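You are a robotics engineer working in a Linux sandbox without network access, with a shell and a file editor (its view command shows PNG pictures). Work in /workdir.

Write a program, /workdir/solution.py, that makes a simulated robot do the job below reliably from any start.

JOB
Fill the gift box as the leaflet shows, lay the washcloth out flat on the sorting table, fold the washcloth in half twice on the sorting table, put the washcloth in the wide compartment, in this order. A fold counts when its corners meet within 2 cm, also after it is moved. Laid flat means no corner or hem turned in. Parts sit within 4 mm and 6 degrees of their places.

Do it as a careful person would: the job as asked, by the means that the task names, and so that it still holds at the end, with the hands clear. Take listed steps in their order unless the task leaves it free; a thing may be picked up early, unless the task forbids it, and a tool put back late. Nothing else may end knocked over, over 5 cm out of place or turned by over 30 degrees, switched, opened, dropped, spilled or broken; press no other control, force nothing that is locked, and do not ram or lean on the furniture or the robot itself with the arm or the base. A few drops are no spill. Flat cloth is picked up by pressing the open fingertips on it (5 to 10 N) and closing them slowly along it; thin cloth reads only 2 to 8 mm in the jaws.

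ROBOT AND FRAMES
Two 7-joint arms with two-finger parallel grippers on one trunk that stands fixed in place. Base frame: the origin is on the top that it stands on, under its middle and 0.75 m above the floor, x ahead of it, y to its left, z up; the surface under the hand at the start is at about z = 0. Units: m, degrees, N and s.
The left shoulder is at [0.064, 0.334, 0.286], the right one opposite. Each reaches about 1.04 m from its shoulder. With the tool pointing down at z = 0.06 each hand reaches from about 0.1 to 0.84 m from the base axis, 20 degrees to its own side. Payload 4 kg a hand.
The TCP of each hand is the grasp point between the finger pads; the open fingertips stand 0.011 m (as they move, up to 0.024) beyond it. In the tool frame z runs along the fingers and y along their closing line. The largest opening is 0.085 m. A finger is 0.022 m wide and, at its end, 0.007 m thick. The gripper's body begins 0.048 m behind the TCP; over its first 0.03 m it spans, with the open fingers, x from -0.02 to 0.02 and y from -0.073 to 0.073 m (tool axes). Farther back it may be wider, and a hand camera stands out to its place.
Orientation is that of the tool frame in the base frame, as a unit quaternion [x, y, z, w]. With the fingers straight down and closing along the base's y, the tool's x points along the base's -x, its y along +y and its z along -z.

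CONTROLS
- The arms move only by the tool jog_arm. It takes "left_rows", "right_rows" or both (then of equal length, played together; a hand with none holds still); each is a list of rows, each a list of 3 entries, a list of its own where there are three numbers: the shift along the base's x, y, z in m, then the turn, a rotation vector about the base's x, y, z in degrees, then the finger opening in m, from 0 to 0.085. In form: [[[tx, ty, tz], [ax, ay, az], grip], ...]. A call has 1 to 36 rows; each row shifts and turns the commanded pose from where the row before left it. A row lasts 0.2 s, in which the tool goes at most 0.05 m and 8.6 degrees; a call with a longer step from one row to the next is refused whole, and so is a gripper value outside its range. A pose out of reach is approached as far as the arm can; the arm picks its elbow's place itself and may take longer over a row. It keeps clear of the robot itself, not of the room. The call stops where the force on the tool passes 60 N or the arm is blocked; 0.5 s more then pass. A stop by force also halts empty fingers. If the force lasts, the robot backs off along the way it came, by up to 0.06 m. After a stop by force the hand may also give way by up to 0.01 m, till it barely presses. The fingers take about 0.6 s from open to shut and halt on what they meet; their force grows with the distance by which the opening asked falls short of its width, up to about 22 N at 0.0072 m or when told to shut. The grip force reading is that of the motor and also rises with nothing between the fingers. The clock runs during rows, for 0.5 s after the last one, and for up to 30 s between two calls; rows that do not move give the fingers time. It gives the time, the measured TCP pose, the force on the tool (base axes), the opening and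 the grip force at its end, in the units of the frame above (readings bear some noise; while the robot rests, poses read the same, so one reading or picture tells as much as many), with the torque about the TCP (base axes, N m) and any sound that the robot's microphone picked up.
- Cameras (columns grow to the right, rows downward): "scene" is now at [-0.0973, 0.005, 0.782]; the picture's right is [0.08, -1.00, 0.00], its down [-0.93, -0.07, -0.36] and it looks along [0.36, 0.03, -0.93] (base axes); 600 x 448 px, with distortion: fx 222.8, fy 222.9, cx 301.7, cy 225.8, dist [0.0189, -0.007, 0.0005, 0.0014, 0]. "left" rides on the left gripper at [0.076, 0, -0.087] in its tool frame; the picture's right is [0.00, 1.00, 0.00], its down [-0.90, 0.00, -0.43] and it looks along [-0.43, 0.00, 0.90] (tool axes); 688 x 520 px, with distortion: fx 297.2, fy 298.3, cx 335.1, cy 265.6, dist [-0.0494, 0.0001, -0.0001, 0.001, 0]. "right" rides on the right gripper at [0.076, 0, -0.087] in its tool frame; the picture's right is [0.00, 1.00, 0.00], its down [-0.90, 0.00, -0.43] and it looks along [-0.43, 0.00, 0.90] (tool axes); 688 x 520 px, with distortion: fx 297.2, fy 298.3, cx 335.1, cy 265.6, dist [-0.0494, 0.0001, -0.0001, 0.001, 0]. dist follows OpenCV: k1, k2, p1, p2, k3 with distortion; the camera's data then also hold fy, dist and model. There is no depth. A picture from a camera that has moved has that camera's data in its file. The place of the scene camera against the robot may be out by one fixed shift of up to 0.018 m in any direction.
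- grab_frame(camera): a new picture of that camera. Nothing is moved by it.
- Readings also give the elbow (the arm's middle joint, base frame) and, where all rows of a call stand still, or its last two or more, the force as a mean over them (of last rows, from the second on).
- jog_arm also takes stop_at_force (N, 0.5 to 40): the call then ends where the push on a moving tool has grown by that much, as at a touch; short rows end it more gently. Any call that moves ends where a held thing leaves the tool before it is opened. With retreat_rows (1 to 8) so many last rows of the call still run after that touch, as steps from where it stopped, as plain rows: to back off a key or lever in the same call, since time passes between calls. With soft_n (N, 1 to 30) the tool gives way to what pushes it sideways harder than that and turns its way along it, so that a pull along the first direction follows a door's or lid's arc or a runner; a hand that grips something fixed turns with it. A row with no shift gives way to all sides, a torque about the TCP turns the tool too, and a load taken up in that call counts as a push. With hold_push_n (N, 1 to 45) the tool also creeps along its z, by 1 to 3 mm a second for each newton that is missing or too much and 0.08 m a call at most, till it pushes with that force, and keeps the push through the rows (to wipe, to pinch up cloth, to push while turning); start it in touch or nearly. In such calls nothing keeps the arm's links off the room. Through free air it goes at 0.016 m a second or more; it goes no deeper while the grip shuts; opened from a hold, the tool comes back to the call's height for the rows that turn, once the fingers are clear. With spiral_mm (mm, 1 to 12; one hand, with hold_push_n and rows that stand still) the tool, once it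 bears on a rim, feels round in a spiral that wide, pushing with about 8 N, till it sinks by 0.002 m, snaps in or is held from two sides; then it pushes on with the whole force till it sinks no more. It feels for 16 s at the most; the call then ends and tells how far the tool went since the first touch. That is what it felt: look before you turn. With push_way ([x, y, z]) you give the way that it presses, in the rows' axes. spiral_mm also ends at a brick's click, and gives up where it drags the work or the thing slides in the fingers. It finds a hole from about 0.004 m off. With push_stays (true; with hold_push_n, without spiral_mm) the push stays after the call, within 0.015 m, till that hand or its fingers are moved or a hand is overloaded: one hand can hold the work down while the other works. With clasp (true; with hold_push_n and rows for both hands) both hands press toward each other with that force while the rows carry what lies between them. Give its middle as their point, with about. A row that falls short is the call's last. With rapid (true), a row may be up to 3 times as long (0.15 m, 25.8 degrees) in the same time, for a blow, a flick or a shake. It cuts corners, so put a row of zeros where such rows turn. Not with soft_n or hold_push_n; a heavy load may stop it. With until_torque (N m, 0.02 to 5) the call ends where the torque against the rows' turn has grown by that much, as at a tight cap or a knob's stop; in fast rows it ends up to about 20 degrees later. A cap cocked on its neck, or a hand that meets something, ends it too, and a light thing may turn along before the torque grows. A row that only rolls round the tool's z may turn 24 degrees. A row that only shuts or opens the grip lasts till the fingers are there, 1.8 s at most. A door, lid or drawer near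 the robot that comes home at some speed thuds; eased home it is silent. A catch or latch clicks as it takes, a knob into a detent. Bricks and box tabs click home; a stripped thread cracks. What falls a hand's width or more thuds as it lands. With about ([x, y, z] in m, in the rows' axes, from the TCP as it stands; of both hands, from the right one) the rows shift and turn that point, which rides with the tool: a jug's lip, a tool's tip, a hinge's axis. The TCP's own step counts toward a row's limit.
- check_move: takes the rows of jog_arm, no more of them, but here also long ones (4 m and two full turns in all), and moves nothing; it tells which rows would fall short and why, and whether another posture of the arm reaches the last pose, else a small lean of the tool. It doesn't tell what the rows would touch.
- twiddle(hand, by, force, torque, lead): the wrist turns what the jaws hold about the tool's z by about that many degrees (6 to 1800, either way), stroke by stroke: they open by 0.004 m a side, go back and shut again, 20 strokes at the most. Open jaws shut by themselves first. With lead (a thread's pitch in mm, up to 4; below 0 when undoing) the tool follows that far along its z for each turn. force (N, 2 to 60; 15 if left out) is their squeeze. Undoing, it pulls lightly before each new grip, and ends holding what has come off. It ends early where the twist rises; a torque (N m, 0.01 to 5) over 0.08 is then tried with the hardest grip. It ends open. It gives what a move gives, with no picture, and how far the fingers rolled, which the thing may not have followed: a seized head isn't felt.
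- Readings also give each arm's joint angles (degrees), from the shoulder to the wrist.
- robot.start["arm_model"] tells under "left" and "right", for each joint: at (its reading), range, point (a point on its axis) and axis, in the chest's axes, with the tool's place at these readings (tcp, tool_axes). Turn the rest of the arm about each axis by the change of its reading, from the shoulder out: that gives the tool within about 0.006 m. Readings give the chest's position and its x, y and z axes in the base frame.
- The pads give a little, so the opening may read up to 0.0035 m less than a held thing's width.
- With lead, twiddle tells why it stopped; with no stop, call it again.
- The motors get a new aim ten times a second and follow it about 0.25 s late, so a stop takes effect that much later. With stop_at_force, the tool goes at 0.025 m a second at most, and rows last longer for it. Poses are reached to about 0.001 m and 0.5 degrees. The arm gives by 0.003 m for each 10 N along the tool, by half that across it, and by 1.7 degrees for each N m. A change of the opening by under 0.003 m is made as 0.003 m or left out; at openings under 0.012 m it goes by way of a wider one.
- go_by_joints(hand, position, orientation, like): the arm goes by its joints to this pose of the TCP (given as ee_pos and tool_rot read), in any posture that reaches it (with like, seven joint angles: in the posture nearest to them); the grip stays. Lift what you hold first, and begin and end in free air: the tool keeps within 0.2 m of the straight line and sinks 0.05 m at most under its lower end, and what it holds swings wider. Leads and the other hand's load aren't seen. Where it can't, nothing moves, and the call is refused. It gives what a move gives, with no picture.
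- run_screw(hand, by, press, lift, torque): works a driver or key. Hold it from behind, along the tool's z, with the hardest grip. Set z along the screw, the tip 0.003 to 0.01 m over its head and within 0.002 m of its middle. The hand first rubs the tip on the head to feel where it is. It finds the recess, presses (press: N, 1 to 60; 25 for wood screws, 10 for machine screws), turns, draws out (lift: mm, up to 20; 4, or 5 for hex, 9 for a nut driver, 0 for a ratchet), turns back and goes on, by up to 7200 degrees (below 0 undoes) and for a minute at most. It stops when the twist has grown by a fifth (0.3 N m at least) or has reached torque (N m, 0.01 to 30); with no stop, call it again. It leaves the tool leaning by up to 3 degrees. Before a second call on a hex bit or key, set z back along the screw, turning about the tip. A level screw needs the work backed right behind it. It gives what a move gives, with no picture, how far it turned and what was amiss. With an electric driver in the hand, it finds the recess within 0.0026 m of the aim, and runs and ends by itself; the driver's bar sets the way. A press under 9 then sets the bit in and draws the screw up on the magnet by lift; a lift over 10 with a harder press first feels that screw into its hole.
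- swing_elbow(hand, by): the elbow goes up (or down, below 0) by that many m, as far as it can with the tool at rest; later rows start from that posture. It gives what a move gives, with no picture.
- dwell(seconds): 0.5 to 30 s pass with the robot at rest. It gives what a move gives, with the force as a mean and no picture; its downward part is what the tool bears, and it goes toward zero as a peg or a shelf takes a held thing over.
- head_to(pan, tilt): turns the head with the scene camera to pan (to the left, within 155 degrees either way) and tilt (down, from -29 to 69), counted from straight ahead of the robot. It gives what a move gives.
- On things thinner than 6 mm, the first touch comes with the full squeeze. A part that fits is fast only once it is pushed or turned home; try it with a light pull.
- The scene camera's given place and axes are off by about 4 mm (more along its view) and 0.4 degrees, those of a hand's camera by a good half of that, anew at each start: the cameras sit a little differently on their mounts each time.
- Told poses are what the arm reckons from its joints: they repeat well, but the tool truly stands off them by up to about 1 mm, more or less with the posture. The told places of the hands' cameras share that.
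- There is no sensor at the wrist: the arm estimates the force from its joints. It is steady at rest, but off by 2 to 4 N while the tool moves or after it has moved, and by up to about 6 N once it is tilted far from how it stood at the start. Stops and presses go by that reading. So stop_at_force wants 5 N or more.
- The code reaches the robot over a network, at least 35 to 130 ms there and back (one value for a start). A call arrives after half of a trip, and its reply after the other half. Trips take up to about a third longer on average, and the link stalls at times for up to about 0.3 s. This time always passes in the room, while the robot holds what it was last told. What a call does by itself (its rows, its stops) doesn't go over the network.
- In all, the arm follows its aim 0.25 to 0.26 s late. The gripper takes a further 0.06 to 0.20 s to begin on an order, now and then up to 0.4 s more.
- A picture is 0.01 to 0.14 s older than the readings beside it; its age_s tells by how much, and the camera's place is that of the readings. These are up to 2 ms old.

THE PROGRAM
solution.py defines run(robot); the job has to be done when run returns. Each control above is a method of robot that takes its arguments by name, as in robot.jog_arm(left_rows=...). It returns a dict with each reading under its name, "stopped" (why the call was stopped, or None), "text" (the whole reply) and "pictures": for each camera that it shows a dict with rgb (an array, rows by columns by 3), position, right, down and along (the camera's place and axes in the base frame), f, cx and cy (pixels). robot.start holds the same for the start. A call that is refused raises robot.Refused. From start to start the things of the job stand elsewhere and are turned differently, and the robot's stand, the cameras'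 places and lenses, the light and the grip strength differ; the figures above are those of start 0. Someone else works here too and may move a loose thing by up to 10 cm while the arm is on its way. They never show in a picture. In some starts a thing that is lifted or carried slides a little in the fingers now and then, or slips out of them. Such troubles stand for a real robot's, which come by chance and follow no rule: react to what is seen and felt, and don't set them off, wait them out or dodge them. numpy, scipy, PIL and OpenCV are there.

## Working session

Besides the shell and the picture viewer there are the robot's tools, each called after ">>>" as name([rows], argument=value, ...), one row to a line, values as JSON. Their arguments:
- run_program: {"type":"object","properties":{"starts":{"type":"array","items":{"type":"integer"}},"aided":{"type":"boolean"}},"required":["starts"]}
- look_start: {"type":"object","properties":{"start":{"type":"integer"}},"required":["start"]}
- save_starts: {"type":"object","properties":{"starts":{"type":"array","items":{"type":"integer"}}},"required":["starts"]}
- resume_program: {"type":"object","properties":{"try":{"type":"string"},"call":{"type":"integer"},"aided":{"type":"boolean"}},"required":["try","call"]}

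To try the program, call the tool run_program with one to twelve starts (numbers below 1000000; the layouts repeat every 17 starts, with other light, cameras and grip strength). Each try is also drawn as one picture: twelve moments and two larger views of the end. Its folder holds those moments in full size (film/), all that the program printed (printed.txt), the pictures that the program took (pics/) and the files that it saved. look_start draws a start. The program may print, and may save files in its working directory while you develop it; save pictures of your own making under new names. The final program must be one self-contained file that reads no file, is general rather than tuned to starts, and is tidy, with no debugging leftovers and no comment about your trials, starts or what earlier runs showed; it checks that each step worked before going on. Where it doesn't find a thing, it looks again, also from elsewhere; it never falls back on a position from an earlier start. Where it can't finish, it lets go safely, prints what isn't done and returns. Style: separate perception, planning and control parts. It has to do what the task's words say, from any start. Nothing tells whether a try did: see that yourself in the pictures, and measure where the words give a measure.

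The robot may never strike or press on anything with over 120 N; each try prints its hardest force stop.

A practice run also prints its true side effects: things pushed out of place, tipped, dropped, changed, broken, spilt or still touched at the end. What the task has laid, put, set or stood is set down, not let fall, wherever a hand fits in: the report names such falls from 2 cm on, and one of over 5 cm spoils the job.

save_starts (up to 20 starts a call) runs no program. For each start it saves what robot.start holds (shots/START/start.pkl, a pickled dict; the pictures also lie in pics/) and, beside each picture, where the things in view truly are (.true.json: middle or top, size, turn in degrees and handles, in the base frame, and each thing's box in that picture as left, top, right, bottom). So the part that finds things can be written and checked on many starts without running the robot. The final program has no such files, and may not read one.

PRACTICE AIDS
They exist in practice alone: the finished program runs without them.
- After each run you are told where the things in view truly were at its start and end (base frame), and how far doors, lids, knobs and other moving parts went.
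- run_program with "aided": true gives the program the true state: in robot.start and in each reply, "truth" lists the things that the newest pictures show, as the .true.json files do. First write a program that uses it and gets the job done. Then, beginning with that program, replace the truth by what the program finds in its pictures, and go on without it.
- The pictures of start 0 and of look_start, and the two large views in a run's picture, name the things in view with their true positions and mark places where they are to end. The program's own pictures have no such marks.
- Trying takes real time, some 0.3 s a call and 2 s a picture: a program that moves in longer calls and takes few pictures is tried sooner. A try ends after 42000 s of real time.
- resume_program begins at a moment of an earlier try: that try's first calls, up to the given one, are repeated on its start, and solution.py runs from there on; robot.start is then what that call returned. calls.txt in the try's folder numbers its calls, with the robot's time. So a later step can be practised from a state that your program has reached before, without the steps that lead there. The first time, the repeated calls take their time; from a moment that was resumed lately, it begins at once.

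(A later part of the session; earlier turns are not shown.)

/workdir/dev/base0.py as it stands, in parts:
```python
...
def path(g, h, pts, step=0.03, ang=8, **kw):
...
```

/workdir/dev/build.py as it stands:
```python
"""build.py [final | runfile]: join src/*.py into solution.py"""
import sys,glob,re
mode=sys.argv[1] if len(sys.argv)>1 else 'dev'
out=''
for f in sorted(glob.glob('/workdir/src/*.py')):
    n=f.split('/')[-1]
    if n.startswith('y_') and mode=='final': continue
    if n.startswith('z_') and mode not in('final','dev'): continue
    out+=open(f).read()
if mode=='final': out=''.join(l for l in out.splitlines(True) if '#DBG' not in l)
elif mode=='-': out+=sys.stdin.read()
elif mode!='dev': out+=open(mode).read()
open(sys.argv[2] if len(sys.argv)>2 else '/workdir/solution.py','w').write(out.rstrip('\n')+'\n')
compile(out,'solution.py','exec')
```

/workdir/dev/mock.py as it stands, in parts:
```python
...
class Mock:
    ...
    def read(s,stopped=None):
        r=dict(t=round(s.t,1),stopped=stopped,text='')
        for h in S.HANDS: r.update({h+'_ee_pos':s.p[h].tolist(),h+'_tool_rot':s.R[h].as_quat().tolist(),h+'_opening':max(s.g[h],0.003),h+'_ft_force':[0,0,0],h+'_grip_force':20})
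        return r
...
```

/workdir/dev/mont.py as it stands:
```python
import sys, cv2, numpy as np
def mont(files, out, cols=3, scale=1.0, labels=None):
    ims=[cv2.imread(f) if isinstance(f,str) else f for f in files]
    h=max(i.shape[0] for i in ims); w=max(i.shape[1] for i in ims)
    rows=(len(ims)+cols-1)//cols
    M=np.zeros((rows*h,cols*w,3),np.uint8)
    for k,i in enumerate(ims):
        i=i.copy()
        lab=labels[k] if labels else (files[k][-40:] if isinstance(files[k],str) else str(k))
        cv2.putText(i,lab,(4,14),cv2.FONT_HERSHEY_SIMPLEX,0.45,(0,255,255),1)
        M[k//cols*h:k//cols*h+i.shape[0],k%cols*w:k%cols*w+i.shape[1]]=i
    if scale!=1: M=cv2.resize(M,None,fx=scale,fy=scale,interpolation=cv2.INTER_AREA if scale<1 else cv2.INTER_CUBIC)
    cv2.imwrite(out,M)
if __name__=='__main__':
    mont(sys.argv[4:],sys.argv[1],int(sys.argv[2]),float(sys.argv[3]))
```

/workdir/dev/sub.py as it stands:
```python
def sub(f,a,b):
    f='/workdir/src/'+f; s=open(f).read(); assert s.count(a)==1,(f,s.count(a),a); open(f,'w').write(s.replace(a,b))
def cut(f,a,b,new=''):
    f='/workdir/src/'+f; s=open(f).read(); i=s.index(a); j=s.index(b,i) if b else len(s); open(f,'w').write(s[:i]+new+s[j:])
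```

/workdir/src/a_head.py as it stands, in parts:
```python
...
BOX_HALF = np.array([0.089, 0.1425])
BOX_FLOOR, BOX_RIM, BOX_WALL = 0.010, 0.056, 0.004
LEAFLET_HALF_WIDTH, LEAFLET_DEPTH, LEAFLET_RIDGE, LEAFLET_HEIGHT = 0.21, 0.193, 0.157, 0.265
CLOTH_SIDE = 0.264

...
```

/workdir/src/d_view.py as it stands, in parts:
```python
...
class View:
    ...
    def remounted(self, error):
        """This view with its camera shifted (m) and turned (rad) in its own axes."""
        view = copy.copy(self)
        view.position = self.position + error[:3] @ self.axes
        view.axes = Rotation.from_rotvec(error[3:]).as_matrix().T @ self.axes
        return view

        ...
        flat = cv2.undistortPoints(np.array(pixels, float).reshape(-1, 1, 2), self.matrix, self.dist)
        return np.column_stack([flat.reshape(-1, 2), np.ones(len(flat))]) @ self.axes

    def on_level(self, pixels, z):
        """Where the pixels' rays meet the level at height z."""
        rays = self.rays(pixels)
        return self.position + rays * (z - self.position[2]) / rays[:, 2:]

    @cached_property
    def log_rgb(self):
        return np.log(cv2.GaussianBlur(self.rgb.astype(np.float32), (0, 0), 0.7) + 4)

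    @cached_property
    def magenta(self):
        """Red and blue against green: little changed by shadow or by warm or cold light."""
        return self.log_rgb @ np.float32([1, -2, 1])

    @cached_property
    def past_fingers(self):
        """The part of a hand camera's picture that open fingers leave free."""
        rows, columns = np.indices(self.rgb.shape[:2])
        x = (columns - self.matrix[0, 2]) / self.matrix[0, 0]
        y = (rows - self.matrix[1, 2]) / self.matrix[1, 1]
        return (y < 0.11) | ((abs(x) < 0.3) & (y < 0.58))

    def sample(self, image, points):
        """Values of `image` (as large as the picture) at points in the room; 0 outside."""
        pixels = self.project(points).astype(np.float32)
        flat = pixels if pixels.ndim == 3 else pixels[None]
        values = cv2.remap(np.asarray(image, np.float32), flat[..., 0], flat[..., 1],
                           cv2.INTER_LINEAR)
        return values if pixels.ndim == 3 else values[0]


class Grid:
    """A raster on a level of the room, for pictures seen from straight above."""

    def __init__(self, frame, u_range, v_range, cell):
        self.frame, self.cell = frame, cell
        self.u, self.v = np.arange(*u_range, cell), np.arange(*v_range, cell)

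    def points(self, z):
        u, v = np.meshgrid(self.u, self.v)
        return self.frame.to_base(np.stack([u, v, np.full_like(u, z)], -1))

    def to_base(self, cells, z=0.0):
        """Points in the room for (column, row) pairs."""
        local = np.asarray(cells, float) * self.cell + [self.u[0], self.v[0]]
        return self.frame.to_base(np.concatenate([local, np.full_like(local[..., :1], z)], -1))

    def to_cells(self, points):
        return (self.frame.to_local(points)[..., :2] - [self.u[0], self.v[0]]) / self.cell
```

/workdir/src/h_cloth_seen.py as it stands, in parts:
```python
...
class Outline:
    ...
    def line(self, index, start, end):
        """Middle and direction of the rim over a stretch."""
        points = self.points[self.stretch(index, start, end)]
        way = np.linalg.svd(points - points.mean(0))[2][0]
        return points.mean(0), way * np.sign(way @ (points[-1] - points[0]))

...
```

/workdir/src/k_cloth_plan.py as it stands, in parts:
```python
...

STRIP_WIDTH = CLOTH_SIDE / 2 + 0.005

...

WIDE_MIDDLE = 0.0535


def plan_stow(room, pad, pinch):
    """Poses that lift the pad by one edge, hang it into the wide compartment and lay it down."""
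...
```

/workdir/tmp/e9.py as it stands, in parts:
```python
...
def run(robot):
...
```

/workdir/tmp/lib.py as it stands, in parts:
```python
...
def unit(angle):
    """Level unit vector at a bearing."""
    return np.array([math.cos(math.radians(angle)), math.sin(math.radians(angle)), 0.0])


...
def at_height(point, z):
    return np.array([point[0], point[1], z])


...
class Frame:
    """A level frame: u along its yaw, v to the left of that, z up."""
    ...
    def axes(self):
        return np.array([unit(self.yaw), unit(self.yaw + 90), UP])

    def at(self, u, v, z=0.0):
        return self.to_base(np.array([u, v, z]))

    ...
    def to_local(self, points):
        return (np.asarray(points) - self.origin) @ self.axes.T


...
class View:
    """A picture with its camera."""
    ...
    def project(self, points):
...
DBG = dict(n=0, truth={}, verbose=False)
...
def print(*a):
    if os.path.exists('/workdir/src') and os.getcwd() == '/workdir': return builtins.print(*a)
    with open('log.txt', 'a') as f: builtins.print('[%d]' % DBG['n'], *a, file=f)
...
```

View /workdir/tmp/m.jpg

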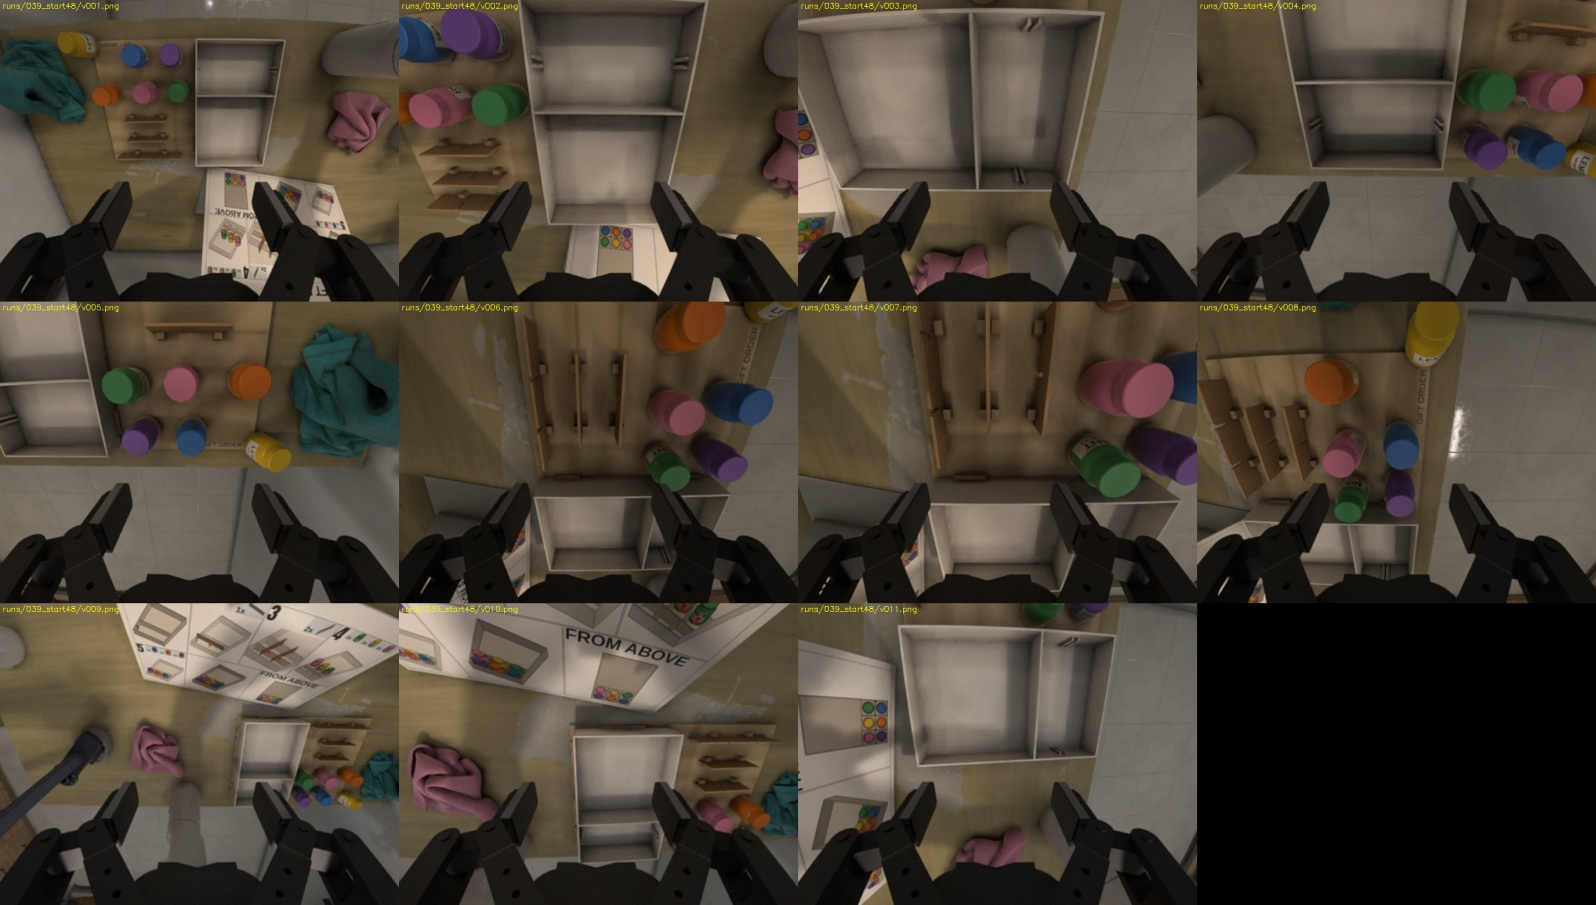

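```bash
cd /workdir && cat > dev/data.py <<'E'
import sys,subprocess,pickle,glob,os
sys.path.insert(0,'/workdir/dev'); os.chdir('/workdir')
subprocess.run('echo "" | python3 dev/build.py - tmp/lib.py',shell=True)
exec(open('/workdir/tmp/lib.py').read())
def load(run,n):
    p=pickle.load(open(f'/workdir/runs/{run}/v{n:03d}.pkl','rb')); p['rgb']=cv2.imread(f'/workdir/runs/{run}/v{n:03d}.png')[:,:,::-1].copy()
    v=View(p); T={}
    for t in p['truth'] or []: T.setdefault(t['name'],[]).append(t)
    v.T=T; v.meta=p; return v
RUNS=['039_start%d'%s for s in (0,3,27,48,67,77)]
def show(v,pts=(),gain=1.6,col=(0,255,0)):
    im=cv2.convertScaleAbs(v.rgb[:,:,::-1].copy(),alpha=gain)
    for q in v.project(np.reshape(pts,(-1,3))): cv2.circle(im,tuple((q*16).astype(int).tolist()),12,col,-1,cv2.LINE_AA,4)
    return im
from mont import mont
E
cat > tmp/t5.py <<'E'
exec(open('/workdir/dev/data.py').read())
for r in RUNS:
    v=load(r,1); B=Frame(at_height(v.T['gift box'][0]['centre'],0),-45)
    def col(p):
        q=v.project(p).round().astype(int); c=v.rgb[q[1]-1:q[1]+2,q[0]-1:q[0]+2].reshape(-1,3).mean(0); return c
    def f(c):
        h,s,val=cv2.cvtColor(np.float32([[c/255]]),cv2.COLOR_RGB2HSV)[0,0]; return '%3d/%.2f/%3d'%(h,s,val*255)
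    out=[n[:3]+' '+f(col(np.array(v.T[n+' jar'][0]['centre'])+[0,0,.033])) for n in 'orange yellow green blue purple pink'.split()]
    print(r[9:],*out)
    print('     floor',f(col(B.at(0,.06,.01))),'board',f(col(B.at(.3,.06,.006))),'strip',f(col(B.at(.16,.124,.035))),'table',f(col(B.at(-.2,-.1,0))),f(col(B.at(.4,.15,0))),'shirt',f(col(B.at(.45,-.06,.03))),'cloth',f(col(np.array(v.T['washcloth'][0]['centre']))))
E
python3 tmp/t5.py; python3 dev/mont.py tmp/m.jpg 3 0.75 runs/039_start{0,3,27,67,77}/v005.png runs/039_start77/v006.png
```

```text
0 ora  25/0.82/172 yel  47/0.76/168 gre 131/0.49/109 blu 215/0.63/167 pur 267/0.45/156 pin 338/0.40/174
     floor  32/0.09/193 board  38/0.33/179 strip  31/0.45/101 table  42/0.33/ 79  44/0.34/137 shirt 180/0.46/ 78 cloth 343/0.35/123
3 ora  26/0.78/164 yel 134/0.10/  8 gre 131/0.48/127 blu 214/0.63/126 pur 262/0.43/119 pin 338/0.37/166/workdir/tmp/t5.py:5: RuntimeWarning: Mean of empty slice.
  q=v.project(p).round().astype(int); c=v.rgb[q[1]-1:q[1]+2,q[0]-1:q[0]+2].reshape(-1,3).mean(0); return c
numpy/_core/_methods.py:136: RuntimeWarning: invalid value encountered in divide
  ret = um.true_divide(
Traceback (most recent call last):
  File "/workdir/tmp/t5.py", line 10, in <module>
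    print('     floor',f(col(B.at(0,.06,.01))),'board',f(col(B.at(.3,.06,.006))),'strip',f(col(B.at(.16,.124,.035))),'table',f(col(B.at(-.2,-.1,0))),f(col(B.at(.4,.15,0))),'shirt',f(col(B.at(.45,-.06,.03))),'cloth',f(col(np.array(v.T['washcloth'][0]['centre']))))
                                                                                                                                                                                                                       ~^^^^^^^^^^^^^^^^^^^^^^^^^^^^^^^^^^^^^^^^^^^^^^
  File "/workdir/tmp/t5.py", line 7, in f
    h,s,val=cv2.cvtColor(np.float32([[c/255]]),cv2.COLOR_RGB2HSV)[0,0]; return '%3d/%.2f/%3d'%(h,s,val*255)
                                                                               ~~~~~~~~~~~~~~^~~~~~~~~~~~~~
ValueError: cannot convert float NaN to integer
```

View /workdir/tmp/m.jpg

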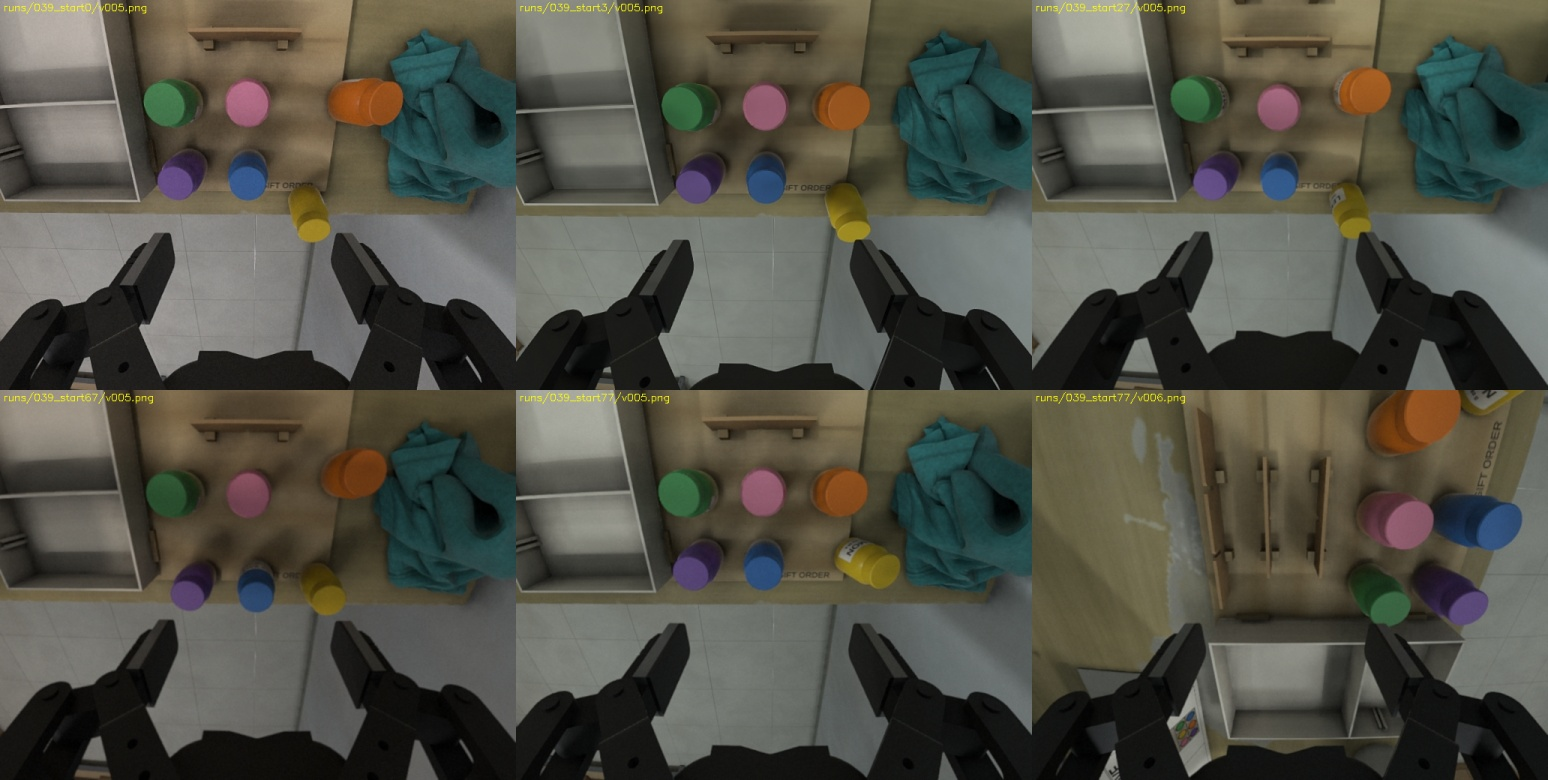

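```bash
cd /workdir && cat > src/e_shapes.py <<'E'
# ======================================================================================
# Perception: things of known shape
# ======================================================================================

def search(view, image, marks, centre, reach, yaws, cell=0.003):
    """Frame near `centre` at which `image` best agrees with `marks`, rows of u, v, z, weight."""
    rim = math.ceil(np.linalg.norm(marks[:, :2], axis=1).max() / cell) + 1
    count = 2 * round(reach / cell) + 1
    bounds = (np.array([-0.5, 0.4]) * (count + 2 * rim) + 0.5) * cell
    bounds[1] = -bounds[0] + cell / 2
    grid = Grid(Frame(at_height(centre, 0), 0), bounds, bounds, cell)
    levels = {z: view.sample(image, grid.points(z)) for z in set(marks[:, 2])}
    best = (-np.inf, None)
    for yaw in yaws:
        offsets = (marks[:, :2] @ Frame(None, yaw).axes[:2, :2] / cell).round().astype(int) + rim
        score = sum(weight * levels[z][row:row + count, column:column + count]
                    for (column, row), (z, weight) in zip(offsets, marks[:, 2:].astype(float)))
        if score.max() > best[0]:
            row, column = np.unravel_index(score.argmax(), score.shape)
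            best = score.max(), Frame(grid.to_base([column + rim, row + rim]), float(yaw))
    return best[1]


class Edges:
    """Straight borders of a thing in its own frame, cut into short pieces."""

    def __init__(self, borders, piece=0.016):
        """`borders` holds start, end and the side on which the picture's values are higher."""
        points, inward = [], []
        for start, end, side in borders:
            count = max(1, round(math.dist(start, end) / piece))
            points += list(np.linspace(start, end, count * 9).reshape(count, 9, 3))
            inward += [side] * count
        self.points, self.inward = np.array(points), np.array(inward, float)

    def marks(self, gap):
        """Marks for `search`: on the thing and beside it, `gap` from each piece."""
        return np.concatenate([
            np.column_stack([(self.points[:, 4] + sign * gap * self.inward).round(3),
                             np.full(len(self.points), sign)]) for sign in (1, -1)])

    def sight(self, view, image, frame, reach, contrast):
        """Which pieces show within `reach` metres of their places, their pixels and normals."""
        points = frame.to_base(self.points)
        pixels = view.project(points)
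        along = pixels[:, -1] - pixels[:, 0]
        normal = along[:, ::-1] * [1, -1] / (np.linalg.norm(along, axis=1)[:, None] + 1e-9)
        inward = view.project(points[:, 4] + 0.001 * self.inward @ frame.axes) - pixels[:, 4]
        normal *= np.sign((normal * inward).sum(1))[:, None]
        most = max(2.0, reach * view.matrix[0, 0] / math.dist(points.mean((0, 1)), view.position))
        steps = np.arange(-most - 1.5, most + 1.6, 0.25)
        across = pixels[:, :, None] + steps[:, None] * normal[:, None, None]
        profiles = view.at_pixels(image, across).mean(1)
        rise = profiles[:, 8:] - profiles[:, :-8]
        peak = rise[:, 2:-2].argmax(1) + 2
        left, top, right = (rise[np.arange(len(rise)), peak + k] for k in (-2, 0, 2))
        shift = steps[peak + 4] + 0.25 * (right - left) / np.maximum(2 * top - left - right, 1e-9)
        in_view = view.at_pixels(view.past_fingers, across).min((1, 2)) > 0.99
        seen = in_view & (top > contrast) & (top >= np.maximum(left, right))
        return seen, in_view, pixels[:, 4] + shift[:, None] * normal, normal


@dataclass
class Fit:
    """A fitted frame, the error of the camera's mount, and how well the borders agree."""
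    frame: Frame
    mount: np.ndarray
    agreement: float
    pieces: int


MOUNT_SPREAD = np.array([0.003, 0.003, 0.004, 0.004, 0.004, 0.004])


def fit_edges(sights, frame, reaches, contrast, frame_spread=(0.02, 0.02, 1e-5, 5), mount_free=False):
    """Move `frame` till the borders meet those in the pictures; `sights` are (view, image, edges)."""
    spread = np.r_[frame_spread, MOUNT_SPREAD * (1.0 if mount_free else 1e-3)]
    state = np.zeros(10)

    def unpack(state):
        values = state * spread
        return Frame(frame.origin + values[:3], frame.yaw + values[3]), values[4:]

    def misses(state, found):
        placed, mount = unpack(state)
        return np.concatenate([
            ((view.remounted(mount).project(placed.to_base(edges.points[seen, 4]))
              - pixels[seen]) * normal[seen]).sum(1)
            for (view, _, edges), (seen, _, pixels, normal) in zip(sights, found)])

    for reach in reaches:
        placed, mount = unpack(state)
        found = [edges.sight(view.remounted(mount), image, placed, reach, contrast)
                 for view, image, edges in sights]
        slack = 0.5 + 100 * reach
        state = least_squares(lambda state: np.r_[misses(state, found) / slack, 0.5 * state], state,
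                              loss="cauchy", diff_step=1e-4).x
    agreeing = int((abs(misses(state, found)) < 1.2).sum())
    DBG["misses"] = misses(state, found); DBG["found"] = found #DBG
    return Fit(*unpack(state), agreeing / max(1, sum(row[1].sum() for row in found)), agreeing)


def box_walls():
    """Middle lines of the walls' tops, short of the corners, with their normals."""
    u, v = BOX_HALF - BOX_WALL / 2
    return ([((x, 0.006 - v, BOX_RIM), (x, v - 0.006, BOX_RIM), unit(0)) for x in (-u, u)]
            + [((0.006 - u, y, BOX_RIM), (u - 0.006, y, BOX_RIM), unit(90)) for y in (-v, DIVIDER, v)])


RIM = Edges([(start - side * BOX_WALL / 2, end - side * BOX_WALL / 2, side)
             for start, end, normal in box_walls() for side in (normal, -normal)])


def spot_box(view, centre):
    """The box anywhere around `centre`, by the thin white lines of its rim; None if not there."""
    lines = cv2.morphologyEx(view.log_rgb.min(2), cv2.MORPH_TOPHAT, np.ones((7, 7)))
    lines = cv2.GaussianBlur(np.minimum(lines, 0.25) * view.past_fingers, (0, 0), 1.5)
    marks = np.array([(*point, 1) for start, end, _ in box_walls()
                      for point in np.linspace(start, end, round(math.dist(start, end) / 0.015))])
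    return fit_box([view], search(view, lines, marks, centre, 0.25, range(-180, 180, 2)))


def fit_box(views, frame, mount_free=False):
    fit = fit_edges([(view, view.white, RIM) for view in views], frame,
                    (0.007, 0.003, 0.0015), 0.03, mount_free=mount_free)
    return fit if fit.agreement > 0.5 and fit.pieces > 25 else None


FACE_UP = np.array([0, LEAFLET_RIDGE, LEAFLET_HEIGHT]) / math.hypot(LEAFLET_RIDGE, LEAFLET_HEIGHT)
LEAFLET_BORDER = Edges(
    [((0.006 - LEAFLET_HALF_WIDTH, 0, 0), (LEAFLET_HALF_WIDTH - 0.006, 0, 0), unit(90))]
    + [(side * LEAFLET_HALF_WIDTH * unit(0) + 0.01 * FACE_UP,
        side * LEAFLET_HALF_WIDTH * unit(0) + 0.15 * FACE_UP, -side * unit(0)) for side in (-1, 1)])


def spot_leaflet(view, centre, reach=0.22):
    """The leaflet that faces the robot, by the foot and the sides of its white front; or None."""
    pale = cv2.GaussianBlur(view.log_rgb.min(2), (0, 0), 1.5)
    pale = np.clip(pale, *np.percentile(pale[view.past_fingers], (30, 97)))
    pale = (pale - pale.mean()) * view.past_fingers
    frame = search(view, pale, LEAFLET_BORDER.marks(0.005), centre, reach, range(-130, -9, 2), 0.004)
    fit = fit_edges([(view, view.white, LEAFLET_BORDER)], frame, (0.01, 0.004), 0.03)
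    return fit if fit.agreement > 0.5 and fit.pieces > 20 else None


E
cat > tmp/ed.py <<'E'
import sys; sys.path.insert(0,'/workdir/dev')
from sub import *
sub('e_shapes.py','''    bounds = (np.array([-0.5, 0.4]) * (count + 2 * rim) + 0.5) * cell
    bounds[1] = -bounds[0] + cell / 2
''','''    bounds = np.array([-(count // 2 + rim), count // 2 + rim + 0.5]) * cell
''')
sub('a_head.py','BOX_FLOOR, BOX_RIM, BOX_WALL = 0.010, 0.056, 0.004\n','BOX_FLOOR, BOX_RIM, BOX_WALL = 0.010, 0.056, 0.004\nDIVIDER = -0.0335\n')
cut('d_view.py','    def sample(self','class Grid:','''    @cached_property
    def white(self):
        """The darkest channel, as a share of what is bright in the picture."""
        darkest = cv2.GaussianBlur(self.rgb.astype(np.float32), (0, 0), 0.6).min(2)
        return darkest / np.percentile(darkest, 95)

    @staticmethod
    def at_pixels(image, pixels):
        """Values of `image` at pixels; 0 outside."""
        flat = np.reshape(pixels, (-1, pixels.shape[-2], 2)).astype(np.float32)
        values = cv2.remap(np.asarray(image, np.float32), flat, None, cv2.INTER_LINEAR)
        return values.reshape(pixels.shape[:-1] + image.shape[2:])

    def sample(self, image, points):
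        """Values of `image`, which is as large as the picture, at points in the room."""
        return self.at_pixels(image, self.project(points))


''')
E
python3 tmp/ed.py; cat > tmp/t5.py <<'E'
exec(open('/workdir/dev/data.py').read())
import time
np.set_printoptions(precision=2,suppress=True,linewidth=150)
for r in RUNS:
    V={n:load(r,n) for n in range(1,12)}; t=time.time()
    tb=at_height(V[1].T['gift box'][0]['centre'],0)
    f=spot_box(V[1],(0.38,-0.5)); t1=time.time()-t
    def e(f): return None if f is None else '%s yaw %.2f agr %.2f n %d mount %s'%(Frame(tb,-45).to_local(f.frame.origin)[:2]*1000,f.frame.yaw,f.agreement,f.pieces,f.mount*1000)
    print(r,'spot',e(f),'%.1fs'%t1)
    t=time.time(); g=fit_box([V[n] for n in (1,2,3,4)],f.frame,True); print('   cal',e(g),'rms %.2f'%np.median(abs(DBG['misses'])),'%.1fs'%(time.time()-t))
    print('   singles',*[(lambda h:(g.frame.to_local(h.frame.origin)[:2]*1000,round(h.frame.yaw,2)) if h else None)(fit_box([V[n].remounted(g.mount)],g.frame)) for n in (1,2,3,4,5)])
    l=fit_edges([(V[n],V[n].white,RIM) for n in (11,)],g.frame,(.007,.003,.0015),.03,(1e-5,)*4,True); print('   left',e(l))
    L=V[9].T['gift leaflet'][0]; LF=Frame(at_height(L['centre'],0)-unit(L['yaw']+90)*.0965,L['yaw']); t=time.time()
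    h=spot_leaflet(V[9].remounted(l.mount),(0.32,-0.12)); print('   leaflet',h and (LF.to_local(h.frame.origin)[:2]*1000,round(h.frame.yaw-LF.yaw,1),round(h.agreement,2),h.pieces),'%.1fs'%(time.time()-t))
E
python3 tmp/t5.py
```

```text
039_start0 spot [ 1.28 -1.95] yaw -45.23 agr 1.00 n 128 mount [ 0. -0.  0.  0. -0. -0.] 0.3s
   cal [ 1.26 -0.51] yaw -44.77 agr 0.81 n 317 mount [-1.13  1.37  4.21  1.75  5.55 -4.77] rms 0.38 0.2s
   singles (array([0.05, 0.02]), np.float64(-44.8)) (array([-0.45, -0.03]), np.float64(-44.96)) (array([0.03, 0.05]), np.float64(-44.77)) (array([ 0.02, -0.05]), np.float64(-44.81)) (array([ 1.39, -0.97]), np.float64(-45.0))
   left [ 1.26 -0.51] yaw -44.77 agr 0.95 n 122 mount [ 1.34 -4.41  2.88 -0.49 -1.21 -3.54]
   leaflet (array([-2.17,  0.16]), np.float64(-0.2), np.float64(0.79), 34) 0.1s
039_start3 spot None 0.3sTraceback (most recent call last):
  File "/workdir/tmp/t5.py", line 10, in <module>
    t=time.time(); g=fit_box([V[n] for n in (1,2,3,4)],f.frame,True); print('   cal',e(g),'rms %.2f'%np.median(abs(DBG['misses'])),'%.1fs'%(time.time()-t))
                                                       ^^^^^^^
AttributeError: 'NoneType' object has no attribute 'frame'
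```

```bash
cd /workdir && cat > tmp/t6.py <<'E'
exec(open('/workdir/dev/data.py').read())
np.set_printoptions(precision=1,suppress=True,linewidth=200)
v=load(RUNS[1],1)
lines = cv2.morphologyEx(v.log_rgb.min(2), cv2.MORPH_TOPHAT, np.ones((7, 7)))
lines = cv2.GaussianBlur(np.minimum(lines, 0.25) * v.past_fingers, (0, 0), 1.5)
marks = np.array([(*point, 1) for start, end, _ in box_walls() for point in np.linspace(start, end, round(math.dist(start, end) / 0.015))])
f=search(v,lines,marks,(0.38,-0.5),.25,range(-180,180,2))
ims=[show(v,f.to_base(marks[:,:3])),cv2.cvtColor((lines*1000).astype(np.uint8),cv2.COLOR_GRAY2BGR)]
V={n:load(RUNS[0],n) for n in range(1,5)}
g=fit_box(list(V.values()),Frame(np.array([.328,-.42,0]),-45),True)
k=0
for n,(seen,iv,px,nr) in zip(V,DBG['found']):
    m=DBG['misses'][k:k+seen.sum()]; k+=seen.sum()
    im=show(V[n],gain=1.2)
    for p,d,e in zip(px[seen],nr[seen],m): cv2.line(im,tuple(p.astype(int).tolist()),tuple((p+d*e*10).astype(int).tolist()),(0,0,255),1)
    ims.append(im)
mont(ims,'tmp/m.jpg',3,0.75)
E
python3 tmp/t6.py
```

```text
(no output)
```

View /workdir/tmp/m.jpg

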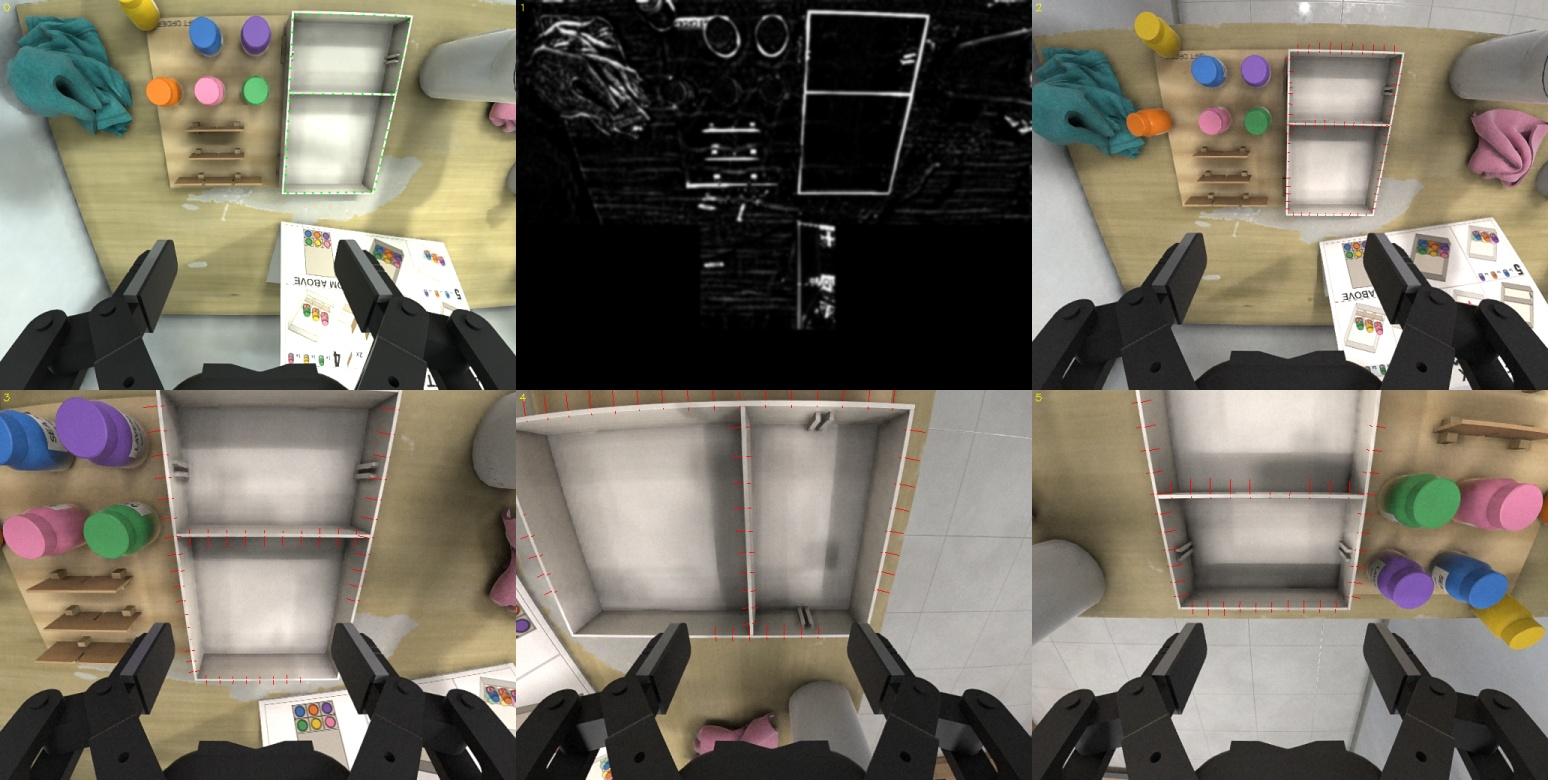

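```bash
cd /workdir && cat > tmp/t6.py <<'E'
exec(open('/workdir/dev/data.py').read())
np.set_printoptions(precision=2,suppress=True,linewidth=200)
ids=np.concatenate([[i]*len(Edges([b]).points) for i,b in enumerate([(s,e,n) for s,e,n in box_walls() for _ in (0,1)])])
for r in RUNS:
    V=[load(r,n) for n in (1,2,3,4,5)]; F=Frame(at_height(V[0].T['gift box'][0]['centre'],0),-45)
    g=fit_edges([(v,v.white,RIM) for v in V],F,(.007,.003,.002),.03,mount_free=True); found=DBG['found']
    def res(x):
        fr=Frame(g.frame.origin+[x[0]/1e3,x[1]/1e3,x[2]/1e3],g.frame.yaw+x[3]); m=g.mount+x[4:10]/1e3
        hu,hv,w,dv,dw=x[10:15]/1e3
        out=[]
        for k,(v,(seen,_,px,nr)) in enumerate(zip(V,found)):
            p=RIM.points[:,4].copy(); wall=ids//2
            p[:,0]+=np.where(wall==0,-hu,np.where(wall==1,hu,0)); p[:,1]+=np.where(wall==2,-hv,np.where(wall==4,hv,np.where(wall==3,dv,0)))
            p-=RIM.inward*np.where(wall==3,dw,w)[:,None]/2
            vv=v.remounted(m); vv.position=vv.position+x[15+3*k:18+3*k]/1e3
            out.append(((vv.project(fr.to_base(p[seen]))-px[seen])*nr[seen]).sum(1))
        res.last=np.concatenate(out)
        return np.r_[res.last/0.3,x[15:]/0.3*2,x[2]/.3*2]
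    x=least_squares(res,np.zeros(30),loss='soft_l1').x; res(x)
    print(r,'box',F.to_local(g.frame.origin+x[:3]/1e3)*1e3,'%.2f'%(g.frame.yaw+x[3]),'mount',g.mount*1e3+x[4:10],'dims',x[10:15],'med %.2f'%np.median(abs(res.last)));print('     ',x[15:])
E
python3 tmp/t6.py
```

```text
039_start0 box [ 1.18 -0.2  -0.  ] -45.03 mount [-0.92  1.66  3.22  2.51  3.54 -1.48] dims [ 0.45  0.42 -1.04 -0.46 -0.98] med 0.13
      [-0.08  0.01  0.23  0.27  0.   -0.09 -0.05 -0.1  -0.04  0.06 -0.04 -0.15 -0.09  0.13  0.12]
039_start3 box [ 0.27 -0.39  0.01] -44.94 mount [-1.73 -2.39  3.67 -1.17 -2.19  1.93] dims [ 0.32  0.33 -1.07 -0.35 -0.97] med 0.10
      [-0.02  0.05  0.32  0.01  0.07 -0.14  0.23 -0.12 -0.01 -0.01 -0.1  -0.23 -0.15  0.07  0.12]
039_start27 box [ 0.05 -0.6   0.  ] -44.87 mount [ 0.28  0.35 -7.93  1.76 -3.07 -4.63] dims [ 0.4   0.42 -0.91 -0.6  -0.83] med 0.16
      [-0.05  0.02  0.02  0.11 -0.01  0.02 -0.02 -0.05 -0.17  0.    0.01  0.02 -0.01  0.03  0.06]
039_start48 box [ 1.09  0.76 -0.  ] -44.93 mount [ 1.73 -0.4   2.17 -3.91 -0.42 -0.62] dims [ 0.51  0.6  -0.86 -0.5  -0.76] med 0.18
      [ 0.08  0.1  -0.   -0.2  -0.08  0.01  0.08  0.04 -0.14  0.01 -0.03  0.14 -0.03 -0.02 -0.01]
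039_start67 box [-0.44 -1.09 -0.  ] -44.95 mount [-1.85  2.43  0.36  0.5   0.79 -8.89] dims [ 0.48  0.47 -0.84 -0.51 -0.62] med 0.18
      [ 0.09 -0.01  0.03 -0.31 -0.02 -0.02  0.03  0.12 -0.12  0.11 -0.13  0.14 -0.06  0.04 -0.03]
039_start77 box [-0.97 -0.23  0.  ] -44.94 mount [-0.19  1.34  5.11 -1.22 -3.5  -0.58] dims [ 0.55  0.66 -0.9  -0.62 -0.84] med 0.16
      [ 0.15 -0.14  0.09 -0.1   0.17 -0.1  -0.01 -0.03  0.01  0.07 -0.05  0.21 -0.09  0.08 -0.26]
```

```bash
cd /workdir && cat > tmp/ed.py <<'E'
import sys; sys.path.insert(0,'/workdir/dev')
from sub import *
sub('a_head.py','0.010, 0.056, 0.004\nDIVIDER = -0.0335\n','''0.010, 0.056, 0.003
DIVIDER, WIDE_MIDDLE, NARROW_MIDDLE = -0.034, 0.0535, -0.0875
BOARD_TOP = 0.006
LONG_STRIP, SHORT_STRIP, STRIP_HEIGHT, STRIP_THICKNESS = 0.170, 0.102, 0.04, 0.003
HOLDER_FLOOR, SLOT_OFFSET = 0.008, 0.029
JAR_RADIUS, JAR_HEIGHT, LID_RADIUS = 0.0225, 0.067, 0.02
''')
sub('k_cloth_plan.py','WIDE_MIDDLE = 0.0535\n\n\n','')
import re
for f in ('k_cloth_plan.py',):
    s=open('/workdir/src/'+f).read(); open('/workdir/src/'+f,'w').write(s.replace('STRIP_WIDTH','FOLDED_WIDTH'))
sub('e_shapes.py','[0.003, 0.003, 0.004, 0.004, 0.004, 0.004]','[0.002, 0.002, 0.005, 0.004, 0.004, 0.004]')
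sub('e_shapes.py','range(-180, 180, 2)))','range(-180, 180, 2)), True)')
E
python3 tmp/ed.py; python3 tmp/t5.py; cat > tmp/t6.py <<'E'
exec(open('/workdir/dev/data.py').read())
ims=[]
for r in RUNS[::2]+RUNS[3:4]:
    for n,(y,x,h,w) in ((5,(0,200,110,260)),(1,(150,170,130,260))):
        v=load(r,n); c=cv2.GaussianBlur(v.rgb.astype(np.float32),(0,0),1.0); L=np.log(c+4)
        f=L[...,0]-L[...,1]; g=L[...,0]-L[...,2]
        def nm(a): a=a[y:y+h,x:x+w]; return cv2.cvtColor(np.clip((a-np.median(a))*700+100,0,255).astype(np.uint8),cv2.COLOR_GRAY2BGR)
        ims+=[cv2.convertScaleAbs(v.rgb[y:y+h,x:x+w,::-1].copy(),alpha=1.5),nm(f),nm(g*.5)]
mont(ims,'tmp/m.jpg',6,1.0)
E
python3 tmp/t6.py
```

```text
039_start0 spot [ 1.08 -1.57] yaw -45.18 agr 1.00 n 128 mount [-0.   -0.13  1.6   1.09  1.01  0.5 ] 0.3s
   cal [ 0.99 -0.19] yaw -44.94 agr 0.99 n 389 mount [-1.13  1.71  3.18  2.41  4.84 -2.29] rms 0.15 0.2s
   singles (array([0.07, 0.02]), np.float64(-44.95)) (array([-0.08, -0.1 ]), np.float64(-44.97)) (array([0.01, 0.1 ]), np.float64(-44.92)) (array([ 0.08, -0.12]), np.float64(-44.98)) (array([ 0.41, -0.25]), np.float64(-45.04))
   left [ 0.99 -0.19] yaw -44.94 agr 0.99 n 127 mount [ 1.63 -4.59  1.83 -3.35 -3.74 -1.64]
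   leaflet (array([-3.25, -0.66]), np.float64(-0.4), np.float64(0.79), 34) 0.1s
039_start3 spot [-1.93  1.42] yaw -44.84 agr 1.00 n 128 mount [ 0.02 -0.27  3.73 -1.68 -0.54 -0.3 ] 0.3s
   cal [ 0.15 -0.31] yaw -44.93 agr 1.00 n 394 mount [-1.85 -2.53  3.3  -1.72 -1.63  2.31] rms 0.16 0.2s
   singles (array([ 0.02, -0.01]), np.float64(-44.99)) (array([ 0.08, -0.05]), np.float64(-44.92)) (array([-0.07, -0.06]), np.float64(-44.91)) (array([0.06, 0.17]), np.float64(-44.98)) (array([0.17, 0.35]), np.float64(-45.05))
   left [ 0.15 -0.31] yaw -44.93 agr 1.00 n 128 mount [ 3.45  0.41  0.84 -4.62  0.88  0.13]
   leaflet (array([-0.2 , -2.13]), np.float64(0.0), np.float64(0.79), 34) 0.1s
039_start27 spot [ 0.39 -0.36] yaw -45.04 agr 1.00 n 128 mount [ 0.02  0.42 -8.27  1.81 -4.04 -1.64] 0.3s
   cal [ 0.01 -0.6 ] yaw -44.89 agr 1.00 n 422 mount [ 0.03  0.49 -8.02  2.14 -2.36 -3.69] rms 0.20 0.2s
   singles (array([-0.07,  0.03]), np.float64(-44.9)) (array([-0.03, -0.04]), np.float64(-44.88)) (array([-0.  ,  0.07]), np.float64(-44.91)) (array([ 0.04, -0.05]), np.float64(-44.88)) (array([0.03, 0.16]), np.float64(-44.89))
   left [ 0.01 -0.6 ] yaw -44.89 agr 0.99 n 127 mount [-0.58  0.28 -2.92  0.92 -0.33 -0.57]
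   leaflet (array([-3.76,  2.48]), np.float64(-0.2), np.float64(0.79), 34) 0.1s
039_start48 spot [3.79 0.9 ] yaw -44.93 agr 1.00 n 128 mount [ 0.02 -0.21  2.36 -3.98 -2.49 -1.2 ] 0.3s
   cal [1.29 0.81] yaw -45.11 agr 0.99 n 384 mount [ 1.77 -0.51  2.23 -4.03 -1.53  2.  ] rms 0.23 0.2s
   singles (array([-0.03, -0.02]), np.float64(-45.08)) (array([0.01, 0.14]), np.float64(-45.04)) (array([-0.  , -0.11]), np.float64(-45.13)) (array([-0.03,  0.07]), np.float64(-45.13)) (array([0.  , 0.62]), np.float64(-45.07))
   left [1.29 0.81] yaw -45.11 agr 0.99 n 127 mount [-2.88 -0.27 -4.33  1.47 -0.37  2.91]
   leaflet (array([-4.81,  0.14]), np.float64(0.1), np.float64(0.79), 34) 0.1s
039_start67 spot [-2.13 -2.66] yaw -45.42 agr 1.00 n 128 mount [ 0.01  0.05 -0.74 -0.12 -1.99 -0.89] 0.3s
   cal [-0.42 -1.15] yaw -44.93 agr 0.99 n 392 mount [-1.66  2.42  0.39  0.54  0.64 -9.51] rms 0.23 0.2s
   singles (array([-0.15, -0.02]), np.float64(-44.92)) (array([0.06, 0.3 ]), np.float64(-44.93)) (array([ 0.02, -0.13]), np.float64(-44.92)) (array([-0.11,  0.06]), np.float64(-44.9)) (array([ 0.09, -0.05]), np.float64(-44.92))
   left [-0.42 -1.15] yaw -44.93 agr 0.98 n 126 mount [ 3.1  -1.5   5.54 -2.05  0.76  0.57]
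   leaflet (array([-2.38,  0.45]), np.float64(-0.3), np.float64(0.79), 34) 0.1s
039_start77 spot [-1.   -2.39] yaw -44.91 agr 1.00 n 128 mount [ 0.02 -0.28  4.06 -1.14 -4.28 -1.7 ] 0.3s
   cal [-0.95 -0.38] yaw -44.93 agr 0.99 n 387 mount [ 0.1   1.29  5.18 -1.25 -4.14 -1.28] rms 0.21 0.2s
   singles (array([-0.15, -0.01]), np.float64(-44.93)) (array([ 0.07, -0.01]), np.float64(-44.93)) (array([-0.02, -0.04]), np.float64(-44.93)) (array([0.01, 0.06]), np.float64(-44.94)) (array([ 0.07, -0.13]), np.float64(-44.9))
   left [-0.95 -0.38] yaw -44.93 agr 1.00 n 128 mount [ 3.04  4.01 -1.56 -0.74  0.85 -3.63]
   leaflet (array([-2.25, -2.04]), np.float64(0.4), np.float64(0.79), 34) 0.1s
```

View /workdir/tmp/m.jpg

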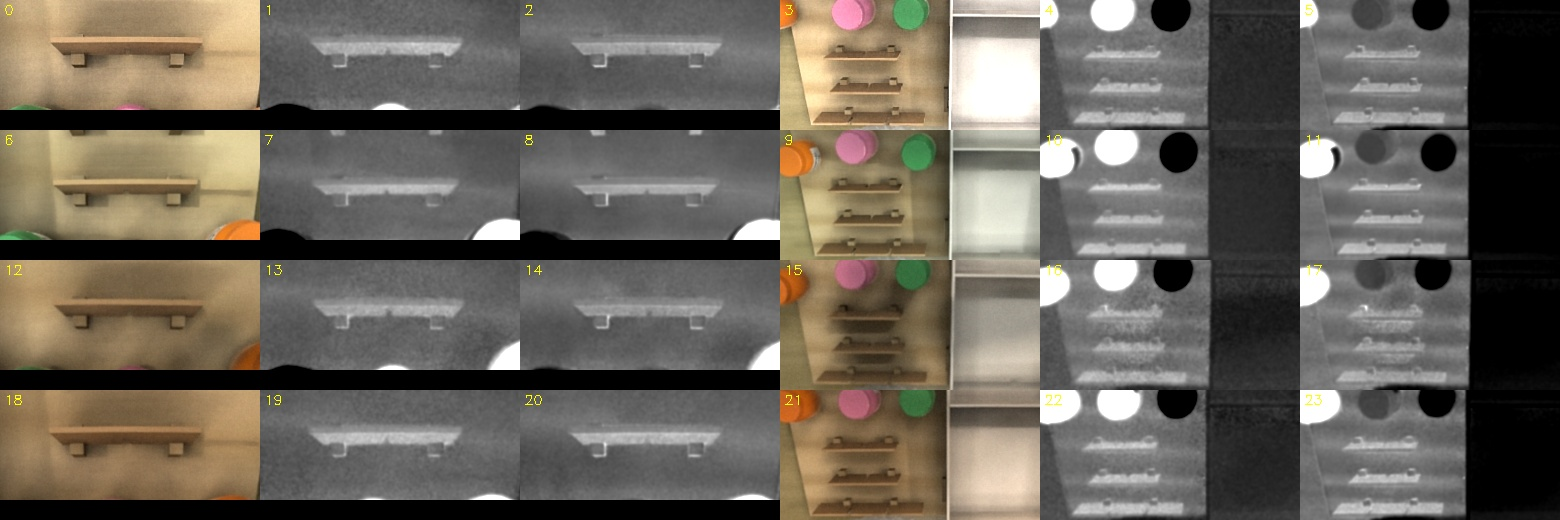

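```bash
cd /workdir && cat > tmp/t5.py <<'E'
exec(open('/workdir/dev/data.py').read())
for r in RUNS:
    v=load(r,5); B=Frame(at_height(v.T['gift box'][0]['centre'],0),-45)
    def col(p):
        q=v.project(p).round().astype(int); return v.rgb[q[1]-2:q[1]+3,q[0]-2:q[0]+3].reshape(-1,3).mean(0)
    W=col(B.at(0.04,0,.01))
    def f(c):
        h,s,val=cv2.cvtColor(np.float32([[c/W]]),cv2.COLOR_RGB2HSV)[0,0]; return '%3d/%.2f'%(h,s)
    out=[n[:3]+' '+f(col(np.array(v.T[n+' jar'][0]['centre'])+[0,0,.03])) for n in 'orange yellow green blue purple pink'.split()]
    print(r[9:].ljust(2),np.round(W/W[1],2),*out,'board',f(col(B.at(.18,-.075,.006))),'table',f(col(B.at(.37,.03,0))),'shirt',f(col(B.at(.45,-.06,.03))))
v=load(RUNS[5],8); w=load(RUNS[0],2)
mont([cv2.resize(cv2.convertScaleAbs(x,alpha=1.4),None,fx=2.5,fy=2.5,interpolation=cv2.INTER_CUBIC) for x in (load(RUNS[5],5).rgb[130:290,240:540,::-1],w.rgb[0:200,0:240,::-1])],'tmp/m.jpg',2)
E
python3 tmp/t5.py
```

```text
0  [1.05 1.   0.94] ora  26/0.79 yel  50/0.74 gre 137/0.46 blu 217/0.66 pur 258/0.46 pin 327/0.36 board  36/0.27 table  48/0.28 shirt 186/0.55
3  [0.99 1.   0.92] ora  25/0.78 yel  49/0.74 gre 137/0.48 blu 217/0.65 pur 258/0.45 pin 329/0.38 board  35/0.31 table  49/0.28 shirt 185/0.56
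27 [0.99 1.   0.93] ora  26/0.79 yel  50/0.76 gre 136/0.48 blu 216/0.65 pur 260/0.46 pin 330/0.38 board  37/0.30 table  48/0.30 shirt 186/0.58
48 [1.1  1.   0.89] ora  25/0.79 yel  49/0.79 gre 135/0.47 blu 216/0.66 pur 260/0.44 pin 332/0.38 board  37/0.29 table  47/0.32 shirt 183/0.56
67 [1.06 1.   0.9 ] ora  26/0.80 yel  49/0.76 gre 138/0.50 blu 218/0.65 pur 258/0.45 pin 327/0.37 board  37/0.27 table  49/0.32 shirt 187/0.59
77 [1.   1.   0.92] ora  25/0.78 yel  50/0.75 gre 138/0.47 blu 217/0.66 pur 257/0.46 pin 328/0.37 board  37/0.24 table  50/0.27 shirt 187/0.55
```

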